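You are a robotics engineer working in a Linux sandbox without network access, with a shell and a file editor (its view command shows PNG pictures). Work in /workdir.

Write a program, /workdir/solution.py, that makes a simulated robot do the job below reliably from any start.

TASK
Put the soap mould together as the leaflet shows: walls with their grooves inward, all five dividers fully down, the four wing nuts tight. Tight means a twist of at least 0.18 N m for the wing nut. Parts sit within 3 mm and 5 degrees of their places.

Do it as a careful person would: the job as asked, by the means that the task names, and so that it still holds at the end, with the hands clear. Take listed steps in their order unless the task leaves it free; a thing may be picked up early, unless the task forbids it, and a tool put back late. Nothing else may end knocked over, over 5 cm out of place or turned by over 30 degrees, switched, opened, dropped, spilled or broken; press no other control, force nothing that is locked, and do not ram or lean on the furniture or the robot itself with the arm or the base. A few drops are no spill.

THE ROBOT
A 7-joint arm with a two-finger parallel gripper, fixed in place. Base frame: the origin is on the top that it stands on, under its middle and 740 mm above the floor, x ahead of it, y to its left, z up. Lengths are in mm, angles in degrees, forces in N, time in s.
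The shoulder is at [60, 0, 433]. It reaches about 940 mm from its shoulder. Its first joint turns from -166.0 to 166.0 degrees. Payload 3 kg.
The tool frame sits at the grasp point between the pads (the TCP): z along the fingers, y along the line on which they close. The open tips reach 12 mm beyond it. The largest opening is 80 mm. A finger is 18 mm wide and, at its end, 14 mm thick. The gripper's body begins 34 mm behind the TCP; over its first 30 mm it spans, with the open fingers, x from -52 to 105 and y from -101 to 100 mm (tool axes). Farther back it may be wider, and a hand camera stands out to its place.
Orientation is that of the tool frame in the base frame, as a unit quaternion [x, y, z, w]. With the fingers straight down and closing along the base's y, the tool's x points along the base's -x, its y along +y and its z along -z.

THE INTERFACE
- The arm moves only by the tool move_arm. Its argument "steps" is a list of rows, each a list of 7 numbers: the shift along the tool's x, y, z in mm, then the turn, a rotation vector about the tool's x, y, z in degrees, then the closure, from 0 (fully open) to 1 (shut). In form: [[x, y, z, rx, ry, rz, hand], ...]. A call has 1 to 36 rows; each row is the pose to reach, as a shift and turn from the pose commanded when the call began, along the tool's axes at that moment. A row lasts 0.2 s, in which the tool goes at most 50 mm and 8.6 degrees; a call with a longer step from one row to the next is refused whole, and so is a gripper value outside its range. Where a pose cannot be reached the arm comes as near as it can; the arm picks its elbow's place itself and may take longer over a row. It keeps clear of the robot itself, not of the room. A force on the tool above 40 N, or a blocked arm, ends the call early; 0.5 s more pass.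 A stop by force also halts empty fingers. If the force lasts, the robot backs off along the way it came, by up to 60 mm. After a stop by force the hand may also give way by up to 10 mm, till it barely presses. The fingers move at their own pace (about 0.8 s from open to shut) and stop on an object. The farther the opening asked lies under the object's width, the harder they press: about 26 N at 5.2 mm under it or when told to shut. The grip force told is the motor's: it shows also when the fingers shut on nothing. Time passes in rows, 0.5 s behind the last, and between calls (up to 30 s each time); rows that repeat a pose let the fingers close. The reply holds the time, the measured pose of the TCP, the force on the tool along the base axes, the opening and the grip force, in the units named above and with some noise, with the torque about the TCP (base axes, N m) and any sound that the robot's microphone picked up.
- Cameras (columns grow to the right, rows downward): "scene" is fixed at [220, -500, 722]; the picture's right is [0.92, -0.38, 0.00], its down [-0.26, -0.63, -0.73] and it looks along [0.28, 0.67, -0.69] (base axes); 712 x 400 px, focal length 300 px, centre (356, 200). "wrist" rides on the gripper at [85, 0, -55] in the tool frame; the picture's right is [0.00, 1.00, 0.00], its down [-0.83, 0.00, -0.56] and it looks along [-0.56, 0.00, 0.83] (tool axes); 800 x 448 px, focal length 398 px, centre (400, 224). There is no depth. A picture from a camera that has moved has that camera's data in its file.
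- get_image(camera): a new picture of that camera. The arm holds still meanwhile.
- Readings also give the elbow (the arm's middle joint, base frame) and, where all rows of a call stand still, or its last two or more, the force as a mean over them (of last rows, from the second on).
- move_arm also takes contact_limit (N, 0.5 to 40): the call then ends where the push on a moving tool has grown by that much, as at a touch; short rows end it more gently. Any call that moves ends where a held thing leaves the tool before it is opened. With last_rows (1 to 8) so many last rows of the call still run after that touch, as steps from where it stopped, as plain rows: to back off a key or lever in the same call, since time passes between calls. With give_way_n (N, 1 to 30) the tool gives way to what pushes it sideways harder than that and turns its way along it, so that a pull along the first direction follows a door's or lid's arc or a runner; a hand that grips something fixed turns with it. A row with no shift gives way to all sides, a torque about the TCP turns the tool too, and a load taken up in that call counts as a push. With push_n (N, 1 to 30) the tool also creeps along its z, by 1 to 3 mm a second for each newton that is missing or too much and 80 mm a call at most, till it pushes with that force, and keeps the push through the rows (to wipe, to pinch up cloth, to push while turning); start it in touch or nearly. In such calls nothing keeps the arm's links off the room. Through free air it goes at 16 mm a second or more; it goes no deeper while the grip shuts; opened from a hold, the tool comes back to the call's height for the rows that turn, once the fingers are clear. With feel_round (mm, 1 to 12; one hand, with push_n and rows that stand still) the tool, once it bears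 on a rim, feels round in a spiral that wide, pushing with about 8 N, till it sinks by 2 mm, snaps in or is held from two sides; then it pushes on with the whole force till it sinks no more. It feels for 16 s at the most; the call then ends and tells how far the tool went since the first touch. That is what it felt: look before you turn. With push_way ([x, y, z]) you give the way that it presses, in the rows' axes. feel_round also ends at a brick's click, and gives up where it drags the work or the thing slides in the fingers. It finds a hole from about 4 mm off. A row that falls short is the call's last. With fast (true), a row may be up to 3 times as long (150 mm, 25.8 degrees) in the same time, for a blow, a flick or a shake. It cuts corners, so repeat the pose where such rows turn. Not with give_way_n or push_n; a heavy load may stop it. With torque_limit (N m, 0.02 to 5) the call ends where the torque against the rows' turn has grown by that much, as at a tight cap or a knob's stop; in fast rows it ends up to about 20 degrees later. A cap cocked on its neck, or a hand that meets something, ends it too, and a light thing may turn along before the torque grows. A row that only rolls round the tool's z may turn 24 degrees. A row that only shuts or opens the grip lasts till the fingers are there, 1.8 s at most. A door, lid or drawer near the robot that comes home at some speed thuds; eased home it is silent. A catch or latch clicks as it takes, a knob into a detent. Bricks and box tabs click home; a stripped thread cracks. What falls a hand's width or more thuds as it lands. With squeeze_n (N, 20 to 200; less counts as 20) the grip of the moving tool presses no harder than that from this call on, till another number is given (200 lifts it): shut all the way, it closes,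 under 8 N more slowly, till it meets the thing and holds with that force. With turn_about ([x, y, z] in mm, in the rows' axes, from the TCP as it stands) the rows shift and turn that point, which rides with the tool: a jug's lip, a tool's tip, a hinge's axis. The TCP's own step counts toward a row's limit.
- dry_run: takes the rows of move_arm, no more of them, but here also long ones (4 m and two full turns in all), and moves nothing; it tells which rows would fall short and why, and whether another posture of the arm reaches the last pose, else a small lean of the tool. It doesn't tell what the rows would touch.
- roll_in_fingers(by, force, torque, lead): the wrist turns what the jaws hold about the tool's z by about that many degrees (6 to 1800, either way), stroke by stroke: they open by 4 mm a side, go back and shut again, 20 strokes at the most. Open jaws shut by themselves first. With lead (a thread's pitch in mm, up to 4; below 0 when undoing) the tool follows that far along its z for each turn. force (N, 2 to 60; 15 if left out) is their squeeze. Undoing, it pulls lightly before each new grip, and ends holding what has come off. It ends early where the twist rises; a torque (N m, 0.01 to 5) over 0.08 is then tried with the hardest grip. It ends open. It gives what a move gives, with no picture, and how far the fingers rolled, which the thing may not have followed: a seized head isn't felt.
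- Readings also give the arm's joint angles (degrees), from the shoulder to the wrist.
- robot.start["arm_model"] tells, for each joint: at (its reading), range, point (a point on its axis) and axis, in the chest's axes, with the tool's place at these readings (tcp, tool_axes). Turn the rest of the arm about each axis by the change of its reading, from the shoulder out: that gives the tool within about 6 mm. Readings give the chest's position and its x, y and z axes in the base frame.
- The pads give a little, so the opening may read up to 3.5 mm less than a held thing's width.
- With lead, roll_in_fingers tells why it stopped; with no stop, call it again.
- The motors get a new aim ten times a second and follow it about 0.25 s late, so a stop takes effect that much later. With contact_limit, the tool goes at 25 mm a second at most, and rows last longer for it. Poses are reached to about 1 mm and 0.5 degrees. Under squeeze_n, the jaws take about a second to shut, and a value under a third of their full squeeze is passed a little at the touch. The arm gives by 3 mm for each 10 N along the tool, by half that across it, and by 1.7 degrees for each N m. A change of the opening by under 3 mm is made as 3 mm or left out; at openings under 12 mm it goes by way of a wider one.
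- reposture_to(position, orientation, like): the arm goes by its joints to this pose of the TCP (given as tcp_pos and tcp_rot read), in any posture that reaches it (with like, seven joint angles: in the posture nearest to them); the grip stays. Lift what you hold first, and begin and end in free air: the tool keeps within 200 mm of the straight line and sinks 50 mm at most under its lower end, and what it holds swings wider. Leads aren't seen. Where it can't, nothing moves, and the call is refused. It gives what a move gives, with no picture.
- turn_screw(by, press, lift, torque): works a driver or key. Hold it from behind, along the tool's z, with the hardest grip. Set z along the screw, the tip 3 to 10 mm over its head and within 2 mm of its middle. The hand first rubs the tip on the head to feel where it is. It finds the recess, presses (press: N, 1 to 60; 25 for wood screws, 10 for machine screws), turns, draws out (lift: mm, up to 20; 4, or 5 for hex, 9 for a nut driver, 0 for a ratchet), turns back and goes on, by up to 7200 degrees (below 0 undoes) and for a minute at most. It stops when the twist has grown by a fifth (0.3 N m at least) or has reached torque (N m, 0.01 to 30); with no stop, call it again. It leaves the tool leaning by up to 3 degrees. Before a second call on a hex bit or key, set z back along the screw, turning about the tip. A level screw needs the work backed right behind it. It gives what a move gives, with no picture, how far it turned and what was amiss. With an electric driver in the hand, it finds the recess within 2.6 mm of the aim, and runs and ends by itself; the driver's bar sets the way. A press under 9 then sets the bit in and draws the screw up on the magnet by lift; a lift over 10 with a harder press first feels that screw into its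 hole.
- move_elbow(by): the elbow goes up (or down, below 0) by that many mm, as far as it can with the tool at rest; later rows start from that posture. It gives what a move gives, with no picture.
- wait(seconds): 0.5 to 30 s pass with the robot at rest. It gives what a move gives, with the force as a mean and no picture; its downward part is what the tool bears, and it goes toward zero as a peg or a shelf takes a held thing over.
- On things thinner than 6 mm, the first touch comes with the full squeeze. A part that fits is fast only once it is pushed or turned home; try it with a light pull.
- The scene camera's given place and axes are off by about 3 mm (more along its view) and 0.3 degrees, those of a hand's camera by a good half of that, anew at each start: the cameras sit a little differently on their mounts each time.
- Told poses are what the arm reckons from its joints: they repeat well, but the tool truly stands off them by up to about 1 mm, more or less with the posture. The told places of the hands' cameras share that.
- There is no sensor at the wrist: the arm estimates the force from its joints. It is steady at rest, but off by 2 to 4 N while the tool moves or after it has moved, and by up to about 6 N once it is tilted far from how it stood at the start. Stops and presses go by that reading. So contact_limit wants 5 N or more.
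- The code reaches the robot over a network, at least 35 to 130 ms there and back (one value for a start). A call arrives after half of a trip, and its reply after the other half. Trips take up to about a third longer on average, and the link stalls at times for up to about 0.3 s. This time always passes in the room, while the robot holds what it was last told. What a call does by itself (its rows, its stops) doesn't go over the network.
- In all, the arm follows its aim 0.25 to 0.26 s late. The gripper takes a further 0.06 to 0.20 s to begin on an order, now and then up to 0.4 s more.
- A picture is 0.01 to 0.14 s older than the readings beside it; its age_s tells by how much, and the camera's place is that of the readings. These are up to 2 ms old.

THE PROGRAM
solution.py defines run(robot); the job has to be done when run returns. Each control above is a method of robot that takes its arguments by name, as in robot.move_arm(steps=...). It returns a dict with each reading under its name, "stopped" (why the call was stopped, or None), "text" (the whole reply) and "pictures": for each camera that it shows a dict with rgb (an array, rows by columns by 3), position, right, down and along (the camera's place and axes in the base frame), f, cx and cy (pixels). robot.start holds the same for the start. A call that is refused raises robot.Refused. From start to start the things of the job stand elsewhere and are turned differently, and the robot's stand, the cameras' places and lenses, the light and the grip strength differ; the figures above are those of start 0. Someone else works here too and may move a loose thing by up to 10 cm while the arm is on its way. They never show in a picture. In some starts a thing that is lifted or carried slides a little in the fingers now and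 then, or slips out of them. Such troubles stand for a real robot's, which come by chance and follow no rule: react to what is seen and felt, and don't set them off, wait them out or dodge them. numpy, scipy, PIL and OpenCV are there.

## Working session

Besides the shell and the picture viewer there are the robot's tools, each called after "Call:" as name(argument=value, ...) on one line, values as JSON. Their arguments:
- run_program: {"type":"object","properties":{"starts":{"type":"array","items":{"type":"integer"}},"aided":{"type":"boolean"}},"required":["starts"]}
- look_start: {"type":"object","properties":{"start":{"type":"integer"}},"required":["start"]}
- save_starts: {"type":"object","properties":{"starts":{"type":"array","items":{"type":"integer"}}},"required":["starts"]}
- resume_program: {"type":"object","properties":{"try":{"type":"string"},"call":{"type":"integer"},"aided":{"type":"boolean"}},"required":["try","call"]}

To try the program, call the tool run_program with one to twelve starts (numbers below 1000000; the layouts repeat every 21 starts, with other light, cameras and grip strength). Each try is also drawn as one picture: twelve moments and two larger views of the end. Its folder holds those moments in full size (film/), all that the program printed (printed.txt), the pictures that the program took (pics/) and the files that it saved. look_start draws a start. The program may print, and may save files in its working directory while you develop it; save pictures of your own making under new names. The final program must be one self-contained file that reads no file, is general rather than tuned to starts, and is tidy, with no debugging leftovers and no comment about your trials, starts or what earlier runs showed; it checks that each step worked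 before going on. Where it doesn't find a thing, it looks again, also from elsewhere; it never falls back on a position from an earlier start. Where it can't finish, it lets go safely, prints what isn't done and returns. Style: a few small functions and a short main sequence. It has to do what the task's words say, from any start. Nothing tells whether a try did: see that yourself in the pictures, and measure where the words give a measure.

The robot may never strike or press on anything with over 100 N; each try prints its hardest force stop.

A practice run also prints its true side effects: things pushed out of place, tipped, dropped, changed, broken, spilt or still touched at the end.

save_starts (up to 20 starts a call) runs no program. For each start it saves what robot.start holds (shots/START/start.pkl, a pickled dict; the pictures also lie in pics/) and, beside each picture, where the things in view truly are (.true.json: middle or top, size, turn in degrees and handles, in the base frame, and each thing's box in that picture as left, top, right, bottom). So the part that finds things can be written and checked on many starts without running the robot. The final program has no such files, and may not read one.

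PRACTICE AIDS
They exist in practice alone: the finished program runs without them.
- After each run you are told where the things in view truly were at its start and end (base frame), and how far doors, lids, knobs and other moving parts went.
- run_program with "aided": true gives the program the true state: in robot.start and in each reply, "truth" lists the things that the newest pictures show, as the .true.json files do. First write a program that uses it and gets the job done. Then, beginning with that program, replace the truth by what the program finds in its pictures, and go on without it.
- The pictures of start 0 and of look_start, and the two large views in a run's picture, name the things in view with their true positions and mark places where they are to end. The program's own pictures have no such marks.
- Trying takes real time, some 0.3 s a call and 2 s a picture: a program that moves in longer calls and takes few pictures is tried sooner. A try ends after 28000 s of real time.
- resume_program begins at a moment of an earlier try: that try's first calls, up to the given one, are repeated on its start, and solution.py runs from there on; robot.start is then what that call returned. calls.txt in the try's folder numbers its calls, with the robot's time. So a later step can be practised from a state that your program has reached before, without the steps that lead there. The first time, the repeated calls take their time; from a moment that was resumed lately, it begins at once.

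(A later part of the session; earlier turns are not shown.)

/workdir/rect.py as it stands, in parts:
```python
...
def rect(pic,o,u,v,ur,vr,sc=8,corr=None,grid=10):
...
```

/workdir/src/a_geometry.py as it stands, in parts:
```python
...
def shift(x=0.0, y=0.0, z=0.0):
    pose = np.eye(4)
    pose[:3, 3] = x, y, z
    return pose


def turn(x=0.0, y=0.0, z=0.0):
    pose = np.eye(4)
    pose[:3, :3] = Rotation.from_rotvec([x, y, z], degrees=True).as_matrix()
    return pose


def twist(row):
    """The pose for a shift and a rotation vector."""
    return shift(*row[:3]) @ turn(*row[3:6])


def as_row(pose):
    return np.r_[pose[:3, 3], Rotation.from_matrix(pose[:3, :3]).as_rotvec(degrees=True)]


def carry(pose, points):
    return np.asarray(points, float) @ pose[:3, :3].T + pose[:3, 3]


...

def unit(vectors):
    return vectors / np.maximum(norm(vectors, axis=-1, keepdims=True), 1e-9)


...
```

```bash
cd /workdir && cat lib0.py rect.py mont.py summ2.py solution.py
```

```text
import numpy as np
from scipy.spatial.transform import Rotation as Rot
def Rz(a): return Rot.from_euler('z',a,degrees=True).as_matrix()
def Rx(a): return Rot.from_euler('x',a,degrees=True).as_matrix()
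def Ry(a): return Rot.from_euler('y',a,degrees=True).as_matrix()
DOWN=np.diag([-1.,1,-1])
CAM=np.array([85.,0,-55]); ALONG=np.array([-0.5617,0,0.8274])
class Arm:
    def __init__(s,robot):
        s.r=robot; s.take(robot.start); s.g=0
    def take(s,r):
        s.last=r; s.p=np.array(r['tcp_pos'],float); s.R=Rot.from_quat(r['tcp_rot']).as_matrix(); return r
    def go(s,p,R=None,g=None,step=45,turn=8,**kw):
        if R is None: R=s.R
        if g is not None: s.g=g
        d=s.R.T@(np.array(p,float)-s.p); w=Rot.from_matrix(s.R.T@R).as_rotvec(degrees=True)
        n=int(max(1,np.ceil(np.linalg.norm(d)/step),np.ceil(np.linalg.norm(w)/turn)))
        rows=[[*(d*(i+1)/n),*(w*(i+1)/n),s.g] for i in range(n)]
        rows=[[float(x) for x in r] for r in rows]
        r=s.take(s.r.move_arm(steps=rows,**kw))
        print('go',np.round(p,1),'->',r['tcp_pos'],r['stopped'],r['joint angles'],r['ft_force'],list(r['pictures']))
        return r
    def look(s,target,dist,yaw,pitch=0,name=None):
        # pitch 0: tool straight down ; pitch 34: camera straight down
        R=Rz(yaw)@DOWN@Ry(pitch)
        c=np.array(target,float)-dist*(R@ALONG)
        s.go(c-R@CAM,R)
        return s.r.get_image(camera='wrist')

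class Kin:
    def __init__(s,start):
        m=start['arm_model']; s.q0=np.array(m['at']); s.rng=np.array(m['range'])
        C=np.array(start['chest axes']).T; c=np.array(start['chest position'])
        s.pt=np.array(m['point'])@C.T+c; s.ax=np.array(m['axis'])@C.T; s.ax/=np.linalg.norm(s.ax,axis=1)[:,None]
        s.p=C@m['tcp']+c; s.R=Rot.from_matrix(C@np.array(m['tool_axes']).T).as_matrix()
    def fk(s,q):
        Rs=Rot.from_rotvec(s.ax*np.radians(q-s.q0)[:,None]).as_matrix()
        R=np.eye(3); t=np.zeros(3); P=[];A=[]
        for i in range(7):
            P.append(R@s.pt[i]+t); A.append(R@s.ax[i])
            t=t+R@(s.pt[i]-Rs[i]@s.pt[i]); R=R@Rs[i]
        return R@s.p+t,R@s.R,np.array(P),np.array(A)
    def ik(s,p,R,q=None,j3=0):
        az=np.degrees(np.arctan2(p[1],p[0]-60))
        if q is None:
            yaw=np.degrees(np.arctan2(-R[0,1],R[1,1]))
            q=np.array([az,20,j3,110,0,50,(az-yaw+225)%360-225.])
        q=np.array(q,float)
        for it in range(100):
            pp,RR,P,A=s.fk(q)
            e=np.r_[p-pp,200*Rot.from_matrix(R@RR.T).as_rotvec()]
            J=np.vstack([np.cross(A,pp-P).T,200*A.T])
            Ji=J.T@np.linalg.inv(J@J.T+100*np.eye(6))
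            want=np.zeros(7); want[2]=np.radians(j3-q[2])*0.3
            dq=np.degrees(Ji@e+(np.eye(7)-np.linalg.pinv(J)@J)@want)
            dq*=min(1,15/abs(dq).max())
            q=np.clip(q+dq,s.rng[:,0],s.rng[:,1])
            if abs(dq).max()<0.01: break
        return q,np.linalg.norm(e)
def quat(R): return [float(x) for x in Rot.from_matrix(R).as_quat()]
def fl(v): return [float(x) for x in v]
import pickle,numpy as np,cv2
def rect(pic,o,u,v,ur,vr,sc=8,corr=None,grid=10):
    o,u,v=map(lambda a:np.array(a,float),(o,u,v))
    U,V=np.meshgrid(np.arange(ur[0],ur[1],1/sc),np.arange(vr[1],vr[0],-1/sc))
    P=o+U[...,None]*u+V[...,None]*v
    R=np.array([pic['right'],pic['down'],pic['along']])
    C=(P-pic['position'])@R.T
    x=pic['f']*C[...,0]/C[...,2]+pic['cx']-.5; y=pic['f']*C[...,1]/C[...,2]+pic['cy']-.5
    im=cv2.remap(pic['rgb'],x.astype('f'),y.astype('f'),cv2.INTER_CUBIC)[...,::-1].copy()
    for a in range(int(np.ceil(ur[0]/grid))*grid,int(ur[1]),grid):
        X=int((a-ur[0])*sc); cv2.line(im,(X,0),(X,8),(0,0,255)); cv2.putText(im,str(a),(X+2,18),0,.4,(0,0,255))
        for b in range(int(np.ceil(vr[0]/grid))*grid,int(vr[1]),grid): cv2.circle(im,(X,int((vr[1]-b)*sc)),1,(255,0,255),-1)
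    for b in range(int(np.ceil(vr[0]/grid))*grid,int(vr[1]),grid):
        Y=int((vr[1]-b)*sc); cv2.line(im,(0,Y),(8,Y),(0,0,255)); cv2.putText(im,str(b),(10,Y+4),0,.4,(0,0,255))
    return im
def stack(ims,name):
    w=max(i.shape[1] for i in ims)
    cv2.imwrite(name,np.vstack([np.pad(i,((0,4),(0,w-i.shape[1]),(0,0))) for i in ims]))
import sys
from PIL import Image
out=sys.argv[1]; cols=int(sys.argv[2]); sc=float(sys.argv[3]); fs=sys.argv[4:]
ims=[Image.open(f).convert('RGB') for f in fs]
ims=[i.resize((int(i.width*sc),int(i.height*sc)),Image.LANCZOS) for i in ims]
w=max(i.width for i in ims); h=max(i.height for i in ims)
im=Image.new('RGB',(w*cols,h*((len(ims)+cols-1)//cols)))
for k,i in enumerate(ims): im.paste(i,((k%cols)*w,(k//cols)*h))
im.save(out)
import json,pickle,sys,numpy as np
for s in range(int(sys.argv[1]),int(sys.argv[2])):
    d=pickle.load(open(f'shots/{s}/start.pkl','rb'))
    T={}
    for c in ('scene','wrist'):
        for t in json.load(open(f'shots/{s}/pics/000_{c}.true.json'))['things']:
            T[(t['name'],tuple(t['centre']) if 'centre' in t else str(t))]=t
    ts=[T[k] for k in sorted(T)]
    ld=[t for t in ts if t['name']=='long divider']; cd=[t for t in ts if t['name']=='cross divider']
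    yaw=(ld[0]['yaw']+90) if ld else (cd[0]['yaw']+180)
    R=np.array([[np.cos(np.radians(yaw)),-np.sin(np.radians(yaw))],[np.sin(np.radians(yaw)),np.cos(np.radians(yaw))]])
    b=[t for t in ts if t['name']=='mould base']
    if b: o=np.array(b[0]['centre'][:2])
    elif len(ld)==2: o=np.mean([t['centre'][:2] for t in ld],0)-R@[195.5,30]
    else: o=np.mean([t['centre'][:2] for t in cd],0)-R@[-255,61]
    print('==',s,'base',o.round(),'yaw',yaw,'tcp',d['tcp_pos'],'cam',d['pictures']['scene']['position'],d['pictures']['scene']['f'])
    for t in ts:
        if t['name'] in('long wall','wing nut','leaflet') or t['name'] not in ('cross divider','long divider','end wall','mould base','soap mould board'):
            l=R.T@(np.array(t['centre'][:2])-o)
            print('   ',t['name'],l.round(),t['centre'][2],'yaw',(t['yaw']-yaw+180)%360-180,'tilt',t['tilt'],'r',round(np.hypot(t['centre'][0]-60,t['centre'][1])))
    print('    others',[(t['name'][:5],(R.T@(np.array(t['centre'][:2])-o)).round().astype(int).tolist()) for t in ts if t['name'] in ('cross divider','long divider','end wall')])
import sys; sys.path.insert(0,'/workdir')
from lib0 import *
import pickle
def run(robot):
    a=Arm(robot); k=Kin(robot.start); shots=[]
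    c=robot.start['pictures']['scene']; C=np.array(c['position']); al=np.array(c['along']); dn=np.array(c['down'])
    d=al-0.33*dn; d/=np.linalg.norm(d)
    p=C+d*330; print(p,d)
    z=np.array([0,0,-1.]); z-=d*(z@d); z/=np.linalg.norm(z)
    R0=np.c_[np.cross(-d,z),-d,z]
    p=p+z*70
    a.go([450,300,420],DOWN)
    for ang in (0,-45,-90,-135,-180):
        R=R0@Rz(ang)
        r=robot.dry_run(steps=[fl(np.r_[a.R.T@(p-a.p),Rot.from_matrix(a.R.T@R).as_rotvec(degrees=True),0])]); print(r)
        a.go(p,R); w=a.take(robot.wait(seconds=0.5))
        shots.append({**w,**robot.get_image(camera='scene')})
    pickle.dump(shots,open('hand.pkl','wb'))
    r=robot.dry_run(steps=[[0,0,0,0,0,0,0],[0,600,0,0,0,0,0],[600,600,0,0,0,0,0]]); print(r)
```

```bash
cd /workdir && cat > t6.py <<'E'
from rect import *
from lib0 import *
H=pickle.load(open('runs/007_start11/hand.pkl','rb'))
ims=[]
for h in H:
    R=Rot.from_quat(h['tcp_rot']).as_matrix(); p=np.array(h['tcp_pos']); pic=h['pictures']['scene']
    d=p-np.array(pic['position']); d/=np.linalg.norm(d)
    print(R.T@d, h['joint angles'])
    v=-R[:,2]; u=np.cross(d,v); u/=np.linalg.norm(u); print('u in tool',R.T@u)
    ims.append(rect(pic,p,u,v,(-170,170),(-30,260),sc=2,grid=20))
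cv2.imwrite('pics/a.png',np.vstack([np.hstack(ims[:2]),np.hstack(ims[2:4])]))
cv2.imwrite('pics/b.png',ims[4])
E
python t6.py
```

```text
[ 0.00213886 -0.97786079  0.20924557] [56.6, -39.3, -5.5, 167.1, 25.4, 49.1, -2.4]
u in tool [ 9.99997608e-01  2.18727639e-03 -3.28448468e-17]
[ 0.68869924 -0.69438557  0.20861935] [64.6, -40.2, -14.5, 167.3, 17.9, 47.5, -41.9]
u in tool [7.10007933e-01 7.04193677e-01 1.49911383e-17]
[0.978268   0.00111853 0.20734141] [73.5, -42.8, -24.8, 168.2, 8.0, 45.3, -79.7]
u in tool [-1.14337688e-03  9.99999346e-01  3.12501517e-17]
[0.69198484 0.6922246  0.2048953 ] [81.6, -45.9, -34.5, 168.1, -2.3, 45.3, -117.2]
u in tool [-7.07229247e-01  7.06984294e-01  1.87955795e-17]
[-0.00281618  0.97872525  0.20515595] [89.7, -50.8, -44.5, 167.7, -14.8, 46.9, -153.1]
u in tool [-9.99995860e-01 -2.87738121e-03  9.13472688e-18]
```

View /workdir/pics/a.png

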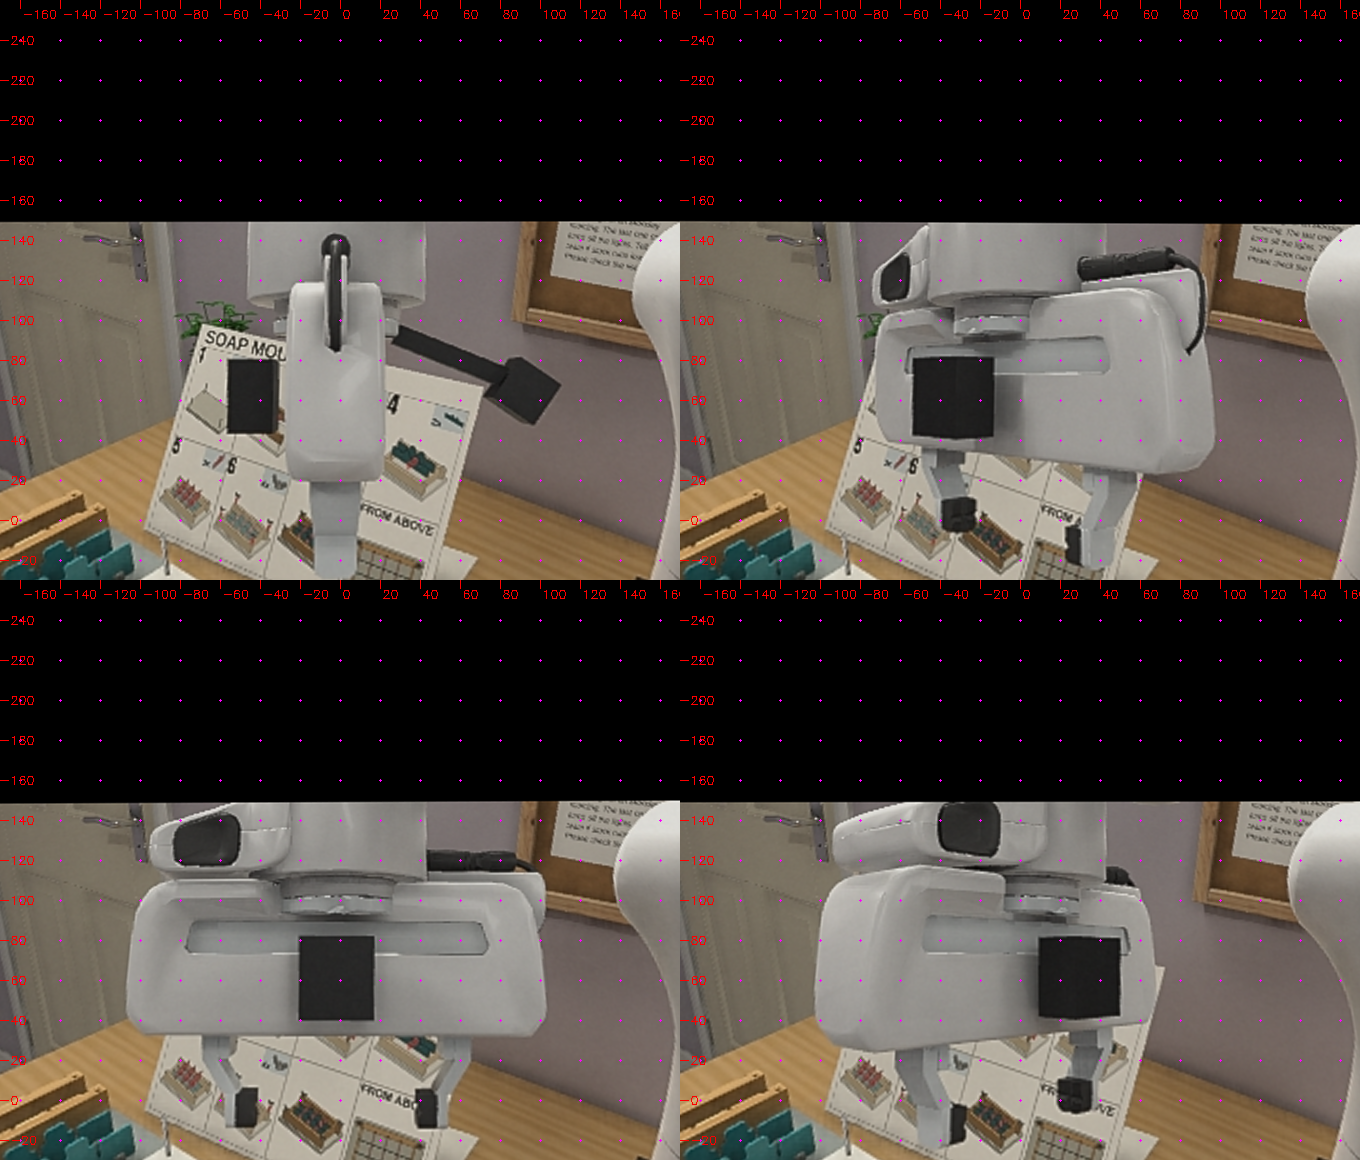

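```bash
cd /workdir && python mont.py pics/a.png 3 0.85 $(for s in 0 1 2 3 4 5 6 7 8 9 10 12; do echo shots/$s/pics/000_scene.png; done) && python mont.py pics/b.png 3 0.75 $(for s in 0 1 2 3 4 5 6 7 8 9 10 12; do echo shots/$s/pics/000_wrist.png; done); python summ2.py 0 21 | grep -v others | awk '/==/{printf "\n%s\n",$0;next}{gsub(/ +/," ");printf "%s;",$0}' | sed 's/wing nut/N/g;s/long wall/W/g;s/leaflet/L/g' | cut -c1-520
```

```text
== 0 base [ 500. -105.] yaw 0.0 tcp [514.7, 157.1, 308.3] cam [ 220. -500.  722.] 299.7
 W [270. 30.] 31.0 yaw -90.0 tilt 0 r 714; W [374. 89.] 29.0 yaw 123.0 tilt 5 r 814; N [-135. 163.] 13.0 yaw -124.0 tilt 117 r 310; N [-98. 127.] 14.0 yaw 172.0 tilt 99 r 343; N [ 95. 168.] 13.0 yaw -171.0 tilt 117 r 539;
== 1 base [ 527. -180.] yaw -45.0 tcp [316.0, -358.5, 271.6] cam [220.  500.  562.1] 258.3
 L [ -33. -295.] 133.0 yaw 169.0 tilt 0 r 434; W [270. 30.] 31.0 yaw -90.0 tilt 0 r 764; W [334. -18.] 31.0 yaw 81.0 tilt 0 r 812; N [-26. 163.] 13.0 yaw -29.0 tilt 117 r 566; N [174. 194.] 14.0 yaw -31.0 tilt 99 r 746; N [228. 167.] 14.0 yaw -177.0 tilt 99 r 779;
== 2 base [ 500. -105.] yaw 0.0 tcp [447.3, 138.8, 297.5] cam [ 220. -500.  722.] 225.5
 W [276. 71.] 31.0 yaw -83.0 tilt 0 r 717; W [400. 110.] 13.0 yaw 79.0 tilt 95 r 840; N [-61. 139.] 13.0 yaw -115.0 tilt 117 r 381; N [ 10. 180.] 14.0 yaw 83.0 tilt 99 r 456; N [140. 182.] 13.0 yaw 102.0 tilt 117 r 585; N [207. 176.] 13.0 yaw -121.0 tilt 117 r 651;
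== 3 base [ 492. -215.] yaw -45.0 tcp [493.1, -189.8, 301.3] cam [220.  500.  562.1] 291.3
 L [ 6. -310.] 133.0 yaw 171.0 tilt 0 r 489; W [262. -59.] 31.0 yaw -90.0 tilt 0 r 726; W [375. 45.] 29.0 yaw 128.0 tilt 5 r 856; N [-94. 111.] 13.0 yaw 3.0 tilt 117 r 449; N [145. 152.] 14.0 yaw -136.0 tilt 99 r 675; N [ 91. 228.] 6.0 yaw 73.0 tilt 93 r 668; N [243. 148.] 13.0 yaw -74.0 tilt 117 r 763;
== 4 base [499. 279.] yaw 45.0 tcp [236.8, 423.5, 260.3] cam [400. 500. 562.] 232.3
 W [269. 30.] 31.0 yaw -90.0 tilt 0 r 782; W [346. 63.] 31.0 yaw -68.0 tilt 0 r 855; N [-103. 133.] 13.0 yaw 15.0 tilt 117 r 405; N [ 11. 190.] 13.0 yaw -28.0 tilt 117 r 525; N [ 69. 175.] 14.0 yaw -103.0 tilt 99 r 580; N [206. 180.] 14.0 yaw 65.0 tilt 99 r 717;
== 5 base [550. -55.] yaw 0.0 tcp [483.8, 281.4, 278.2] cam [400.  650.  562.1] 272.3
 W [270. 30.] 31.0 yaw -90.0 tilt 0 r 760; W [359. -24.] 31.0 yaw 71.0 tilt 0 r 853; N [-131. 158.] 13.0 yaw -52.0 tilt 117 r 373; N [ 5. 165.] 13.0 yaw 92.0 tilt 117 r 507; N [102. 163.] 14.0 yaw 75.0 tilt 99 r 602; N [164. 194.] 14.0 yaw 131.0 tilt 99 r 669;
== 6 base [550. -55.] yaw 0.0 tcp [362.9, 354.1, 356.5] cam [ 50.  500.  562.1] 312.1
 W [270. 30.] 31.0 yaw -90.0 tilt 0 r 760; W [359. 14.] 31.0 yaw -73.0 tilt 0 r 850; N [-122. 181.] 13.0 yaw -48.0 tilt 117 r 389; N [-32. 231.] 6.0 yaw 178.0 tilt 99 r 491; N [-22. 121.] 13.0 yaw 36.0 tilt 117 r 473; N [101. 189.] 14.0 yaw -56.0 tilt 99 r 606;
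== 7 base [550. 195.] yaw 0.0 tcp [175.0, 368.8, 317.9] cam [400.  650.  561.5] 276.9
 W [270. 30.] 31.0 yaw -90.0 tilt 0 r 793; W [325. 30.] 31.0 yaw -90.0 tilt 0 r 845; N [-67. 193.] 14.0 yaw 18.0 tilt 99 r 574; N [ -1. 203.] 13.0 yaw 80.0 tilt 117 r 630; N [ 16. 144.] 14.0 yaw 104.0 tilt 99 r 609; N [ 32. 212.] 12.0 yaw -115.0 tilt 142 r 662;
== 8 base [500. 195.] yaw 0.0 tcp [243.2, 497.9, 301.1] cam [400.  650.  562.1] 288.7
 W [270. 30.] 31.0 yaw -90.0 tilt 0 r 745; W [353. 50.] 31.0 yaw 104.0 tilt 0 r 830; N [-114. 128.] 13.0 yaw 32.0 tilt 117 r 459; N [-103. 174.] 14.0 yaw -162.0 tilt 99 r 500; N [ 17. 196.] 13.0 yaw -177.0 tilt 117 r 601; N [100. 124.] 14.0 yaw 161.0 tilt 99 r 627;
== 9 base [500. 195.] yaw 0.0 tcp [421.4, 240.6, 359.2] cam [400.  500.  722.1] 251.6
 L [ -60. -282.] 133.0 yaw -179.0 tilt 0 r 390; W [270. 30.] 31.0 yaw -90.0 tilt 0 r 745; W [325. 123.] 31.0 yaw 98.0 tilt 0 r 828; N [-140. 208.] 14.0 yaw 46.0 tilt 99 r 502; N [-29. 136.] 13.0 yaw -115.0 tilt 117 r 528; N [-16. 223.] 7.0 yaw 10.0 tilt 91 r 595; N [119. 149.] 13.0 yaw 108.0 tilt 117 r 656;
== 10 base [500. 195.] yaw 0.0 tcp [481.3, -61.3, 309.7] cam [220.  500.  722.1] 255.4
 L [ -21. -336.] 133.0 yaw 173.0 tilt 0 r 442; W [270. 30.] 31.0 yaw -90.0 tilt 0 r 745; W [350. 49.] 31.0 yaw -84.0 tilt 0 r 827; N [-37. 205.] 14.0 yaw 2.0 tilt 99 r 568; N [-15. 117.] 14.0 yaw 11.0 tilt 99 r 527; N [ 63. 207.] 13.0 yaw -166.0 tilt 118 r 644; N [127. 185.] 13.0 yaw -46.0 tilt 117 r 683;
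== 11 base [500. 195.] yaw 0.0 tcp [458.5, 320.8, 318.3] cam [ 50.  500.  561.6] 323.4
 L [ 42. -249.] 133.0 yaw -174.0 tilt 0 r 485; W [270. 30.] 31.0 yaw -90.0 tilt 0 r 745; W [325. 30.] 31.0 yaw -90.0 tilt 0 r 797; N [-202. 207.] 13.0 yaw -123.0 tilt 125 r 467; N [-78. 163.] 14.0 yaw -96.0 tilt 99 r 509; N [-21. 184.] 14.0 yaw 109.0 tilt 99 r 565; N [108. 159.] 13.0 yaw 1.0 tilt 117 r 652;
== 12 base [550. 145.] yaw 0.0 tcp [453.7, -171.9, 339.8] cam [ 50.  500.  561.6] 214.5
 L [ -63. -278.] 133.0 yaw -176.0 tilt 0 r 447; W [274. 52.] 31.0 yaw 90.0 tilt 0 r 789; W [325. 30.] 31.0 yaw -90.0 tilt 0 r 834; N [-131. 181.] 14.0 yaw 147.0 tilt 99 r 485; N [-40. 151.] 13.0 yaw 97.0 tilt 117 r 539; N [ 73. 181.] 13.0 yaw -62.0 tilt 117 r 651; N [226. 176.] 14.0 yaw -11.0 tilt 99 r 785;
== 13 base [500. 195.] yaw 0.0 tcp [454.4, 326.9, 300.5] cam [ 50.  500.  562.1] 315.8
 W [270. 30.] 31.0 yaw -90.0 tilt 0 r 745; W [357. 1.] 31.0 yaw -73.0 tilt 0 r 821; N [-98. 193.] 14.0 yaw 80.0 tilt 99 r 517; N [ 26. 197.] 13.0 yaw 177.0 tilt 117 r 609; N [ 28. 149.] 14.0 yaw -94.0 tilt 99 r 581; N [ 79. 202.] 13.0 yaw -43.0 tilt 117 r 653;
== 14 base [550. 145.] yaw 0.0 tcp [472.1, -110.8, 286.3] cam [400. 500. 562.] 290.3
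 L [ -60. -259.] 133.0 yaw -174.0 tilt 0 r 445; W [289. 91.] 31.0 yaw 91.0 tilt 0 r 814; W [353. 15.] 31.0 yaw 93.0 tilt 0 r 858; N [-160. 187.] 14.0 yaw 100.0 tilt 99 r 468; N [-100. 212.] 12.0 yaw -136.0 tilt 142 r 529; N [-51. 124.] 14.0 yaw -17.0 tilt 99 r 515; N [150. 178.] 13.0 yaw 0.0 tilt 117 r 717;
== 15 base [ 279. -428.] yaw -45.0 tcp [196.1, -431.1, 301.1] cam [ 400. -650.  562.] 265.5
 L [ 22. -329.] 133.0 yaw -177.0 tilt 0 r 676; W [270. 31.] 31.0 yaw -90.0 tilt 0 r 737; W [371. 103.] 30.0 yaw -121.0 tilt 6 r 829; N [-55. 195.] 14.0 yaw 86.0 tilt 99 r 405; N [-15. 163.] 13.0 yaw -138.0 tilt 117 r 443; N [ 45. 179.] 13.0 yaw -99.0 tilt 117 r 503; N [159. 176.] 14.0 yaw 177.0 tilt 99 r 617;
== 16 base [ 527. -180.] yaw -45.0 tcp [483.4, 39.7, 334.7] cam [ 50.  650.  722.1] 300.8
 W [318. -44.] 31.0 yaw -88.0 tilt 0 r 792; W [270. 30.] 31.0 yaw -90.0 tilt 0 r 764; N [-156. 165.] 13.0 yaw 179.0 tilt 117 r 475; N [ 91. 168.] 14.0 yaw 3.0 tilt 99 r 662; N [103. 214.] 12.0 yaw 106.0 tilt 142 r 698; N [144. 183.] 14.0 yaw 8.0 tilt 99 r 714;
== 17 base [550. 145.] yaw 0.0 tcp [229.7, 429.4, 327.8] cam [400. 500. 722.] 313.8
 W [270. 30.] 31.0 yaw -90.0 tilt 0 r 780; W [349. 27.] 31.0 yaw 91.0 tilt 0 r 856; N [-89. 210.] 13.0 yaw -56.0 tilt 120 r 536; N [-56. 144.] 14.0 yaw -55.0 tilt 99 r 521; N [-37. 211.] 12.0 yaw -106.0 tilt 142 r 576; N [143. 155.] 13.0 yaw 88.0 tilt 117 r 700;
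== 18 base [550. 245.] yaw 0.0 tcp [512.1, -72.1, 357.4] cam [400.  650.  722.1] 214.5
 L [ -10. -305.] 133.0 yaw -166.0 tilt 0 r 484; W [256. 5.] 31.0 yaw -87.0 tilt 0 r 787; W [331. -5.] 31.0 yaw -96.0 tilt 0 r 855; N [-156. 106.] 14.0 yaw -60.0 tilt 99 r 485; N [-155. 222.] 10.0 yaw 126.0 tilt 119 r 575; N [-21. 206.] 13.0 yaw 155.0 tilt 119 r 651; N [ 79. 177.] 13.0 yaw -10.0 tilt 117 r 708;
== 19 base [550. -55.] yaw 0.0 tcp [494.0, 183.6, 318.9] cam [220. 500. 562.] 214.5
 W [270. 30.] 31.0 yaw -90.0 tilt 0 r 760; W [369. 43.] 30.0 yaw -116.0 tilt 7 r 859; N [-21. 121.] 13.0 yaw -140.0 tilt 117 r 474; N [ -7. 215.] 12.0 yaw -93.0 tilt 140 r 509; N [ 65. 171.] 14.0 yaw 115.0 tilt 99 r 567; N [161. 187.] 14.0 yaw 172.0 tilt 99 r 664;
== 20 base [550. 145.] yaw 0.0 tcp [527.9, 5.4, 340.3] cam [400. 650. 562.] 317.4
 L [ -51. -297.] 133.0 yaw 164.0 tilt 0 r 465; W [270. 30.] 31.0 yaw -90.0 tilt 0 r 780; W [351. 27.] 31.0 yaw 71.0 tilt 0 r 858; N [-218. 203.] 14.0 yaw -84.0 tilt 99 r 442; N [-136. 184.] 14.0 yaw 86.0 tilt 99 r 483; N [106. 195.] 13.0 yaw -150.0 tilt 117 r 686; N [204. 161.] 13.0 yaw 66.0 tilt 117 r 758;
```

View /workdir/pics/a.png

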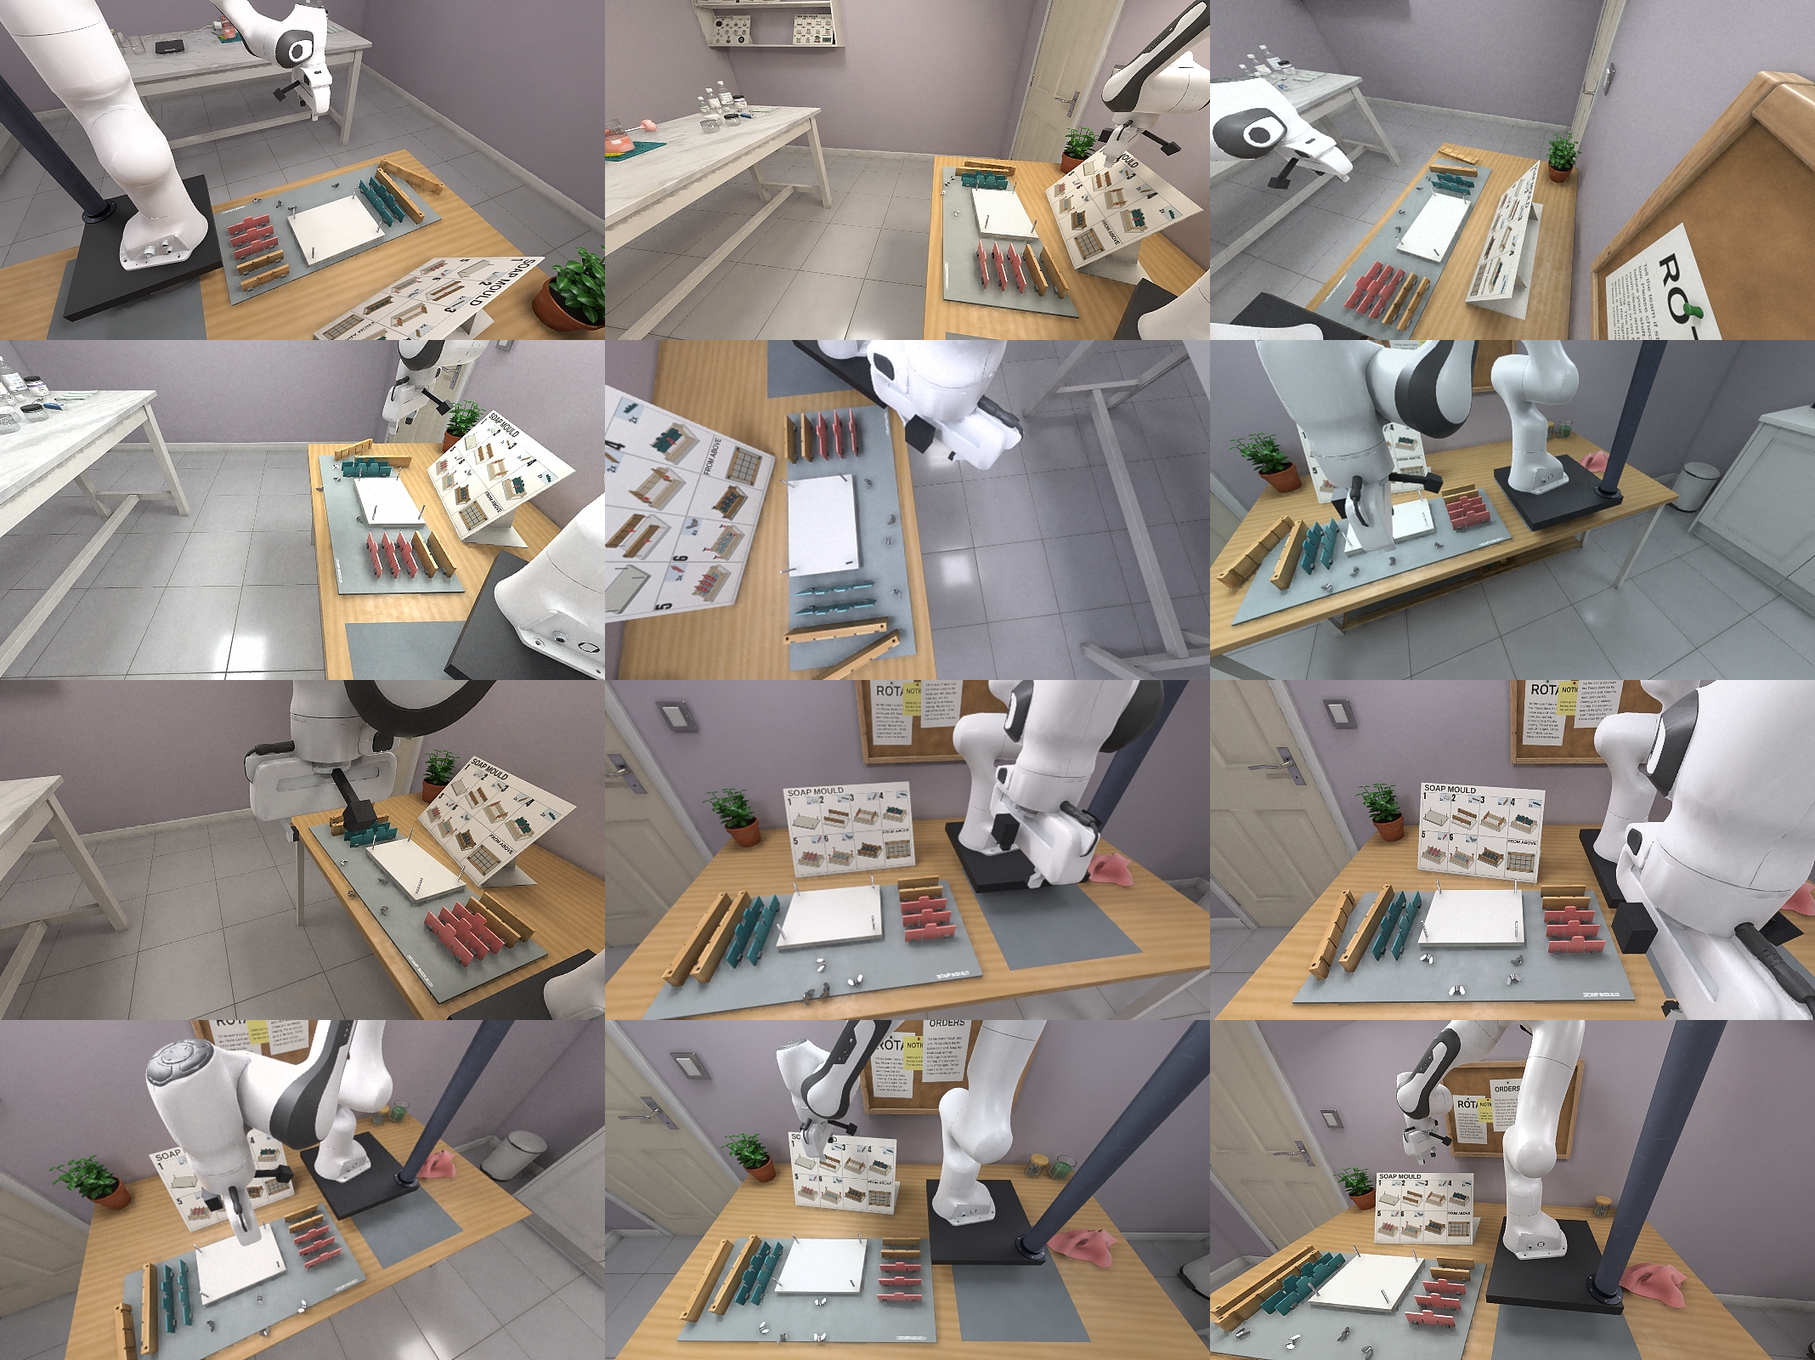

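View /workdir/pics/b.png

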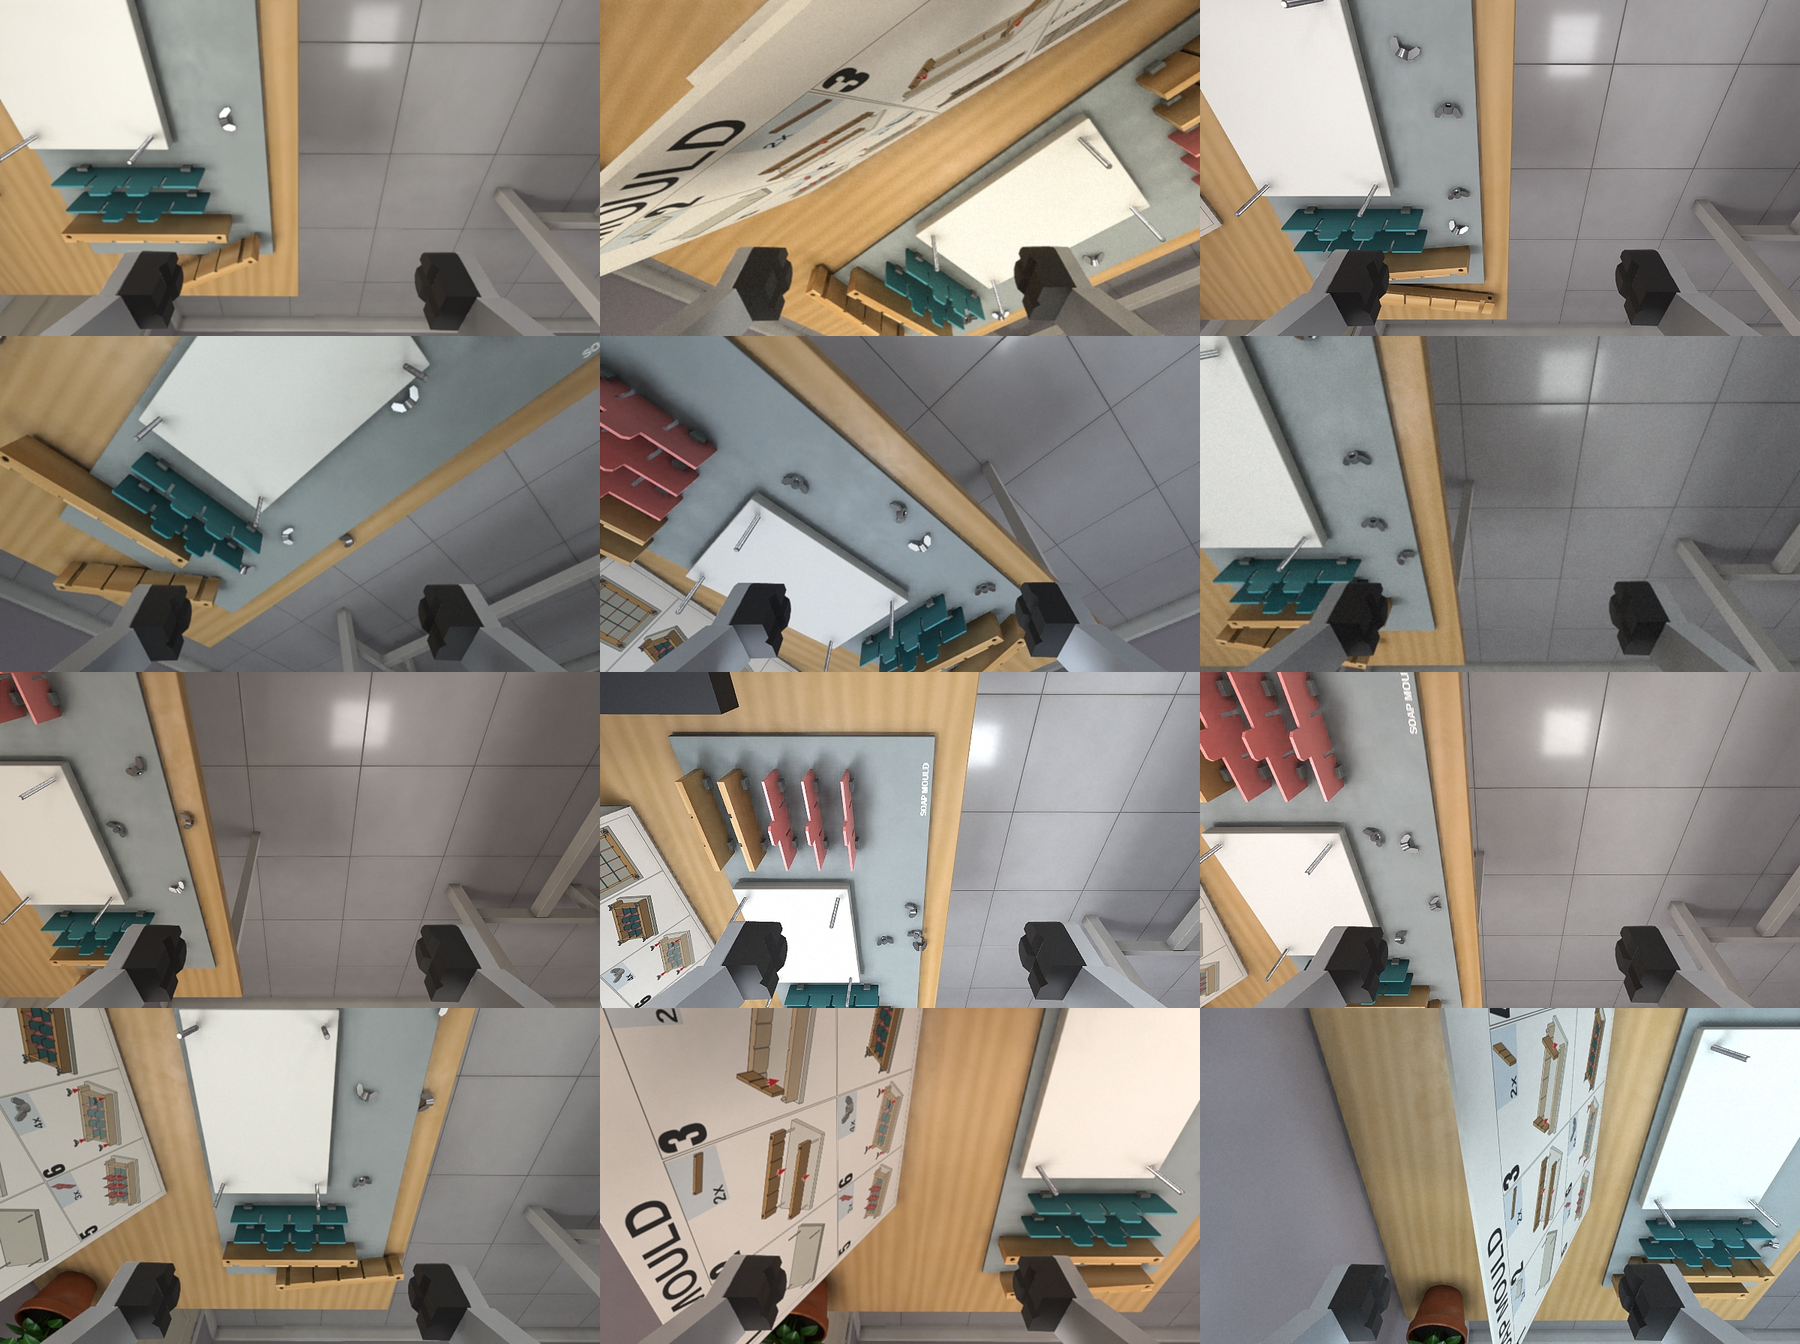

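```bash
cd /workdir && python - <<'E'
import pickle,numpy as np
d=pickle.load(open('shots/11/start.pkl','rb'))
for k,v in d.items():
    if k!='pictures': print(k,':',str(v)[:900])
H=pickle.load(open('runs/007_start11/hand.pkl','rb'))
print({k:v for k,v in H[0].items() if k not in('pictures',)})
E
cat runs/006_start11/calls.txt | head -20
```

```text
stopped : None
text : time: 0.0
tcp_pos: [458.5, 320.8, 318.3]
tcp_rot: [0.0, 1.0, 0.0, 0.0]
ft_force: [0.0, 0.0, 0.0]
torque: [0.0, 0.0, 0.0]
opening: 80.2
grip_force: 0.1
joint angles: [38.7, 2.8, 0.2, 133.3, 0.0, 44.0, 38.8]
elbow: [136.1, 61.1, 745.0]
chest position: [-0.2, -0.0, 433.2]
chest axes: [[1.0, 0.0, 0.0], [0.0, 1.0, 0.0], [0.0, 0.0, 1.0]]
time : 0.0
tcp_pos : [458.5, 320.8, 318.3]
tcp_rot : [0.0, 1.0, 0.0, 0.0]
ft_force : [0.0, 0.0, 0.0]
torque : [0.0, 0.0, 0.0]
opening : 80.2
grip_force : 0.1
joint angles : [38.7, 2.8, 0.2, 133.3, 0.0, 44.0, 38.8]
elbow : [136.1, 61.1, 745.0]
chest position : [-0.2, -0.0, 433.2]
chest axes : [[1.0, 0.0, 0.0], [0.0, 1.0, 0.0], [0.0, 0.0, 1.0]]
arm_model : {'at': [38.65, 2.8, 0.18, 133.26, -0.02, 43.97, 38.84], 'range': [[-164.0, 164.0], [-99.0, 99.0], [-164.0, 164.0], [6.0, 174.0], [-164.0, 164.0], [-33.0, 179.0], [-209.0, 119.0]], 'point': [[60.0, 0.0, 0.0], [60.0, 0.0, 0.0], [72.0, 9.6, 315.7], [136.2, 61.3, 311.6], [390.1, 265.7, 92.4], [390.1, 265.7, 92.4], [458.6, 320.8, -14.6]], 'axis': [[0.0, 0.0, 1.0], [-0.6246, 0.7809, 0.0], [0.0381, 0.0305, 0.9988], [-0.627, 0.779, 0.0002], [0.5406, 0.4352, -0.72], [-0.6273, 0.7788, -0.0001], [-0.0002, -0.0003, -1.0]], 'slides': [False, False, False, False, False, False, False], 'tcp': [458.6, 320.8, -114.6], 'tool_axes': [[-1.0, -0.0002, 0.0002], [-0.0002, 1.0, -0.0003], [-0.0002, -0.0003, -1.0]]}
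{'stopped': None, 'text': 'taken', 'time': 4.5, 'tcp_pos': [220.2, 283.2, 366.9], 'tcp_rot': [-0.321, 0.926, 0.19, -0.065], 'ft_force': [1.0, 0.8, 0.2], 'mean force': [0.97, 0.85, 0.21], 'torque': [0.1, 0.06, 0.19], 'opening': 80.2, 'grip_force': 0.1, 'joint angles': [56.6, -39.3, -5.5, 167.1, 25.4, 49.1, -2.4], 'elbow': [-8.9, -118.1, 730.0], 'chest position': [-0.2, -0.0, 433.2], 'chest axes': [[1.0, 0.0, 0.0], [0.0, 1.0, 0.0], [0.0, 0.0, 1.0]], 'taken': ''}
1 1.2 s reposture_to
2 2.4 s wait
3 3.5 s wait
4 4.6 s wait
5 5.8 s wait
6 6.9 s reposture_to
7 7.7 s move_arm
8 8.8 s wait
9 9.0 s get_image
10 11.4 s reposture_to
11 12.2 s move_arm
12 13.4 s wait
13 13.5 s get_image
14 16.4 s reposture_to
15 17.2 s move_arm
16 18.4 s wait
17 18.5 s get_image
18 24.6 s reposture_to
19 25.4 s move_arm
20 26.6 s wait
```

```bash
cd /workdir && cat > src/c_arm.py <<'E'
# ---------------------------------------------------------------- the arm

DOWN = turn(y=180)
SHOULDER = np.array([60.0, 0.0])


def bearing(point):
    """The direction from the arm's first axis to a point."""
    return np.degrees(np.arctan2(point[1] - SHOULDER[1], point[0] - SHOULDER[0]))


def between(first, last, share):
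    row = as_row(inv(first) @ last)
    return first @ twist(row * share)


def straight(first, last, step=45.0):
    """Poses on the straight way, a row apart."""
    row = as_row(inv(first) @ last)
    count = int(max(norm(row[:3]) / step, norm(row[3:]) / 8.0)) + 1
    return [between(first, last, (k + 1) / count) for k in range(count)]


class Chain:
    """The arm's kinematics."""

    def __init__(self, start):
        model = start["arm_model"]
        chest = shift(*start["chest position"])
        chest[:3, :3] = np.array(start["chest axes"]).T
        self.known, (self.low, self.high) = np.array(model["at"]), np.array(model["range"]).T
        self.points, self.axes = carry(chest, model["point"]), unit(np.array(model["axis"]) @ chest[:3, :3].T)
        self.tool = shift(*model["tcp"])
        self.tool[:3, :3] = Rotation.from_matrix(np.array(model["tool_axes"]).T).as_matrix()
        self.tool = chest @ self.tool

    def forward(self, joints):
        """The tool's pose, and a point on each joint's axis with its direction."""
        turns = Rotation.from_rotvec(self.axes * (joints - self.known)[:, None], degrees=True).as_matrix()
        links = np.tile(np.eye(4), (8, 1, 1))
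        links[1:, :3, :3], links[1:, :3, 3] = turns, self.points - np.einsum("kij,kj->ki", turns, self.points)
        for k in range(1, 8):
            links[k] = links[k - 1] @ links[k]
        axes = np.einsum("kij,kj->ki", links[:7, :3, :3], self.axes)
        points = np.einsum("kij,kj->ki", links[:7, :3, :3], self.points) + links[:7, :3, 3]
        return links[7] @ self.tool, points, axes

    def solve(self, goal, near=None, margin=4.0):
        """Joint angles for a pose with the elbow up, or None."""
        if near is None:
            yaw = 2 * np.degrees(np.arctan2(goal[1, 0] - goal[0, 1], goal[1, 1] - goal[0, 0] + 1 - goal[2, 2]))
            middle = (self.low[6] + self.high[6]) / 2
            side = bearing(carry(goal, (0, 0, -200)))
            near = np.array([side, 20, 0, 110, 0, 50, wrap(side - self.yaw(goal) - middle) + middle])
        joints = np.clip(near, self.low + margin, self.high - margin)
        for _ in range(40):
            tool, points, axes = self.forward(joints)
            miss = np.r_[goal[:3, 3] - tool[:3, 3], 200 * Rotation.from_matrix(goal[:3, :3] @ tool[:3, :3].T).as_rotvec()]
            if norm(miss) < 0.3 and abs(joints[2]) < 0.5:
                return joints
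            rates = np.vstack([np.cross(axes, tool[:3, 3] - points).T, 200 * axes.T, 200 * np.eye(7)[2]])
            miss = np.r_[miss, -200 * np.radians(joints[2])]
            change = np.degrees(rates.T @ np.linalg.solve(rates @ rates.T + 60 * np.eye(7), miss))
            joints = np.clip(joints + change * min(1, 20 / abs(change).max()), self.low + margin, self.high - margin)
        return None
E
python - <<'E'
import re
p='/workdir/src/c_arm.py'; s=open(p).read()
s=s.replace("""            yaw = 2 * np.degrees(np.arctan2(goal[1, 0] - goal[0, 1], goal[1, 1] - goal[0, 0] + 1 - goal[2, 2]))
""","""            yaw = np.degrees(np.arctan2(-goal[1, 0] - goal[0, 1], goal[1, 1] - goal[0, 0]))
""").replace("self.yaw(goal)","yaw")
s+='''

class Arm:
    """Moves the robot and keeps its latest readings."""

    def __init__(self, robot):
        self.robot, self.chain, self.closure = robot, Chain(robot.start), 0.0
        self.note(robot.start)

    def note(self, reply):
        self.pose = shift(*reply["tcp_pos"])
        self.pose[:3, :3] = Rotation.from_quat(reply["tcp_rot"]).as_matrix()
        self.joints, self.opening = np.array(reply["joint angles"]), reply["opening"]
        self.force, self.reply = np.array(reply["ft_force"]), reply
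        return reply["stopped"]

    def follow(self, poses, **options):
        """Goes through the poses; returns why it stopped early, or None."""
        for first in range(0, len(poses), 20):
            rows = [[*map(float, as_row(inv(self.pose) @ pose)), self.closure] for pose in poses[first:first + 20]]
            stopped = self.note(self.robot.move_arm(steps=rows, **options))
            if stopped:
                return stopped
        return None

    def line(self, goal, step=45.0, **options):
        return self.follow(straight(self.pose, goal, step), **options)

    def jaws(self, opening, **options):
        self.closure = float(np.clip(1 - opening / 80, 0, 1))
        return self.follow([self.pose], **options)


'''
open(p,'w').write(s)
p='/workdir/src/a_geometry.py'; s=open(p).read()
s=s.replace('''def unit(vectors):''','''def wrap(angle):
    return (angle + 180) % 360 - 180


def unit(vectors):''')
open(p,'w').write(s)
E
cat > solution.py <<'E'
import sys; sys.path.insert(0,'/workdir')
from dev import *
def run(robot):
    a=Arm(robot)
    for P,yaw in (((500,267,100),90),((400,195,100),0),((650,195,100),180)):
        goal=shift(*P)@turn(z=yaw)@DOWN
        print(a.chain.solve(goal))
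        a.line(shift(0,0,100)@goal@turn(z=1 if yaw==180 else 0)); a.line(goal); print(a.joints)
        def err(g): 
            e=a.pose[:3,3]-g[:3,3]; w=Rotation.from_matrix(a.pose[:3,:3]@g[:3,:3].T).as_rotvec(degrees=True); return np.r_[e,w]
        for k in range(7):
            print('settle',err(goal),a.force); a.line(goal)
        for k in range(6):
            goal=shift(0,0,-1)@goal; a.line(goal); print('down1',err(goal),a.force)
        for k in range(3):
            p0=a.pose; g=shift(0,0,-3)@p0; a.line(g,step=.5); print('down3',err(g),a.force)
        a.line(shift(0,0,10)@a.pose)
        for k in range(3):
            p0=a.pose; g=shift(0,0,-3)@p0; a.line(g,step=.5,contact_limit=6); print('down3c',err(g),a.force)
        a.line(shift(0,0,100)@goal)
E
```

```text
(no output)
```

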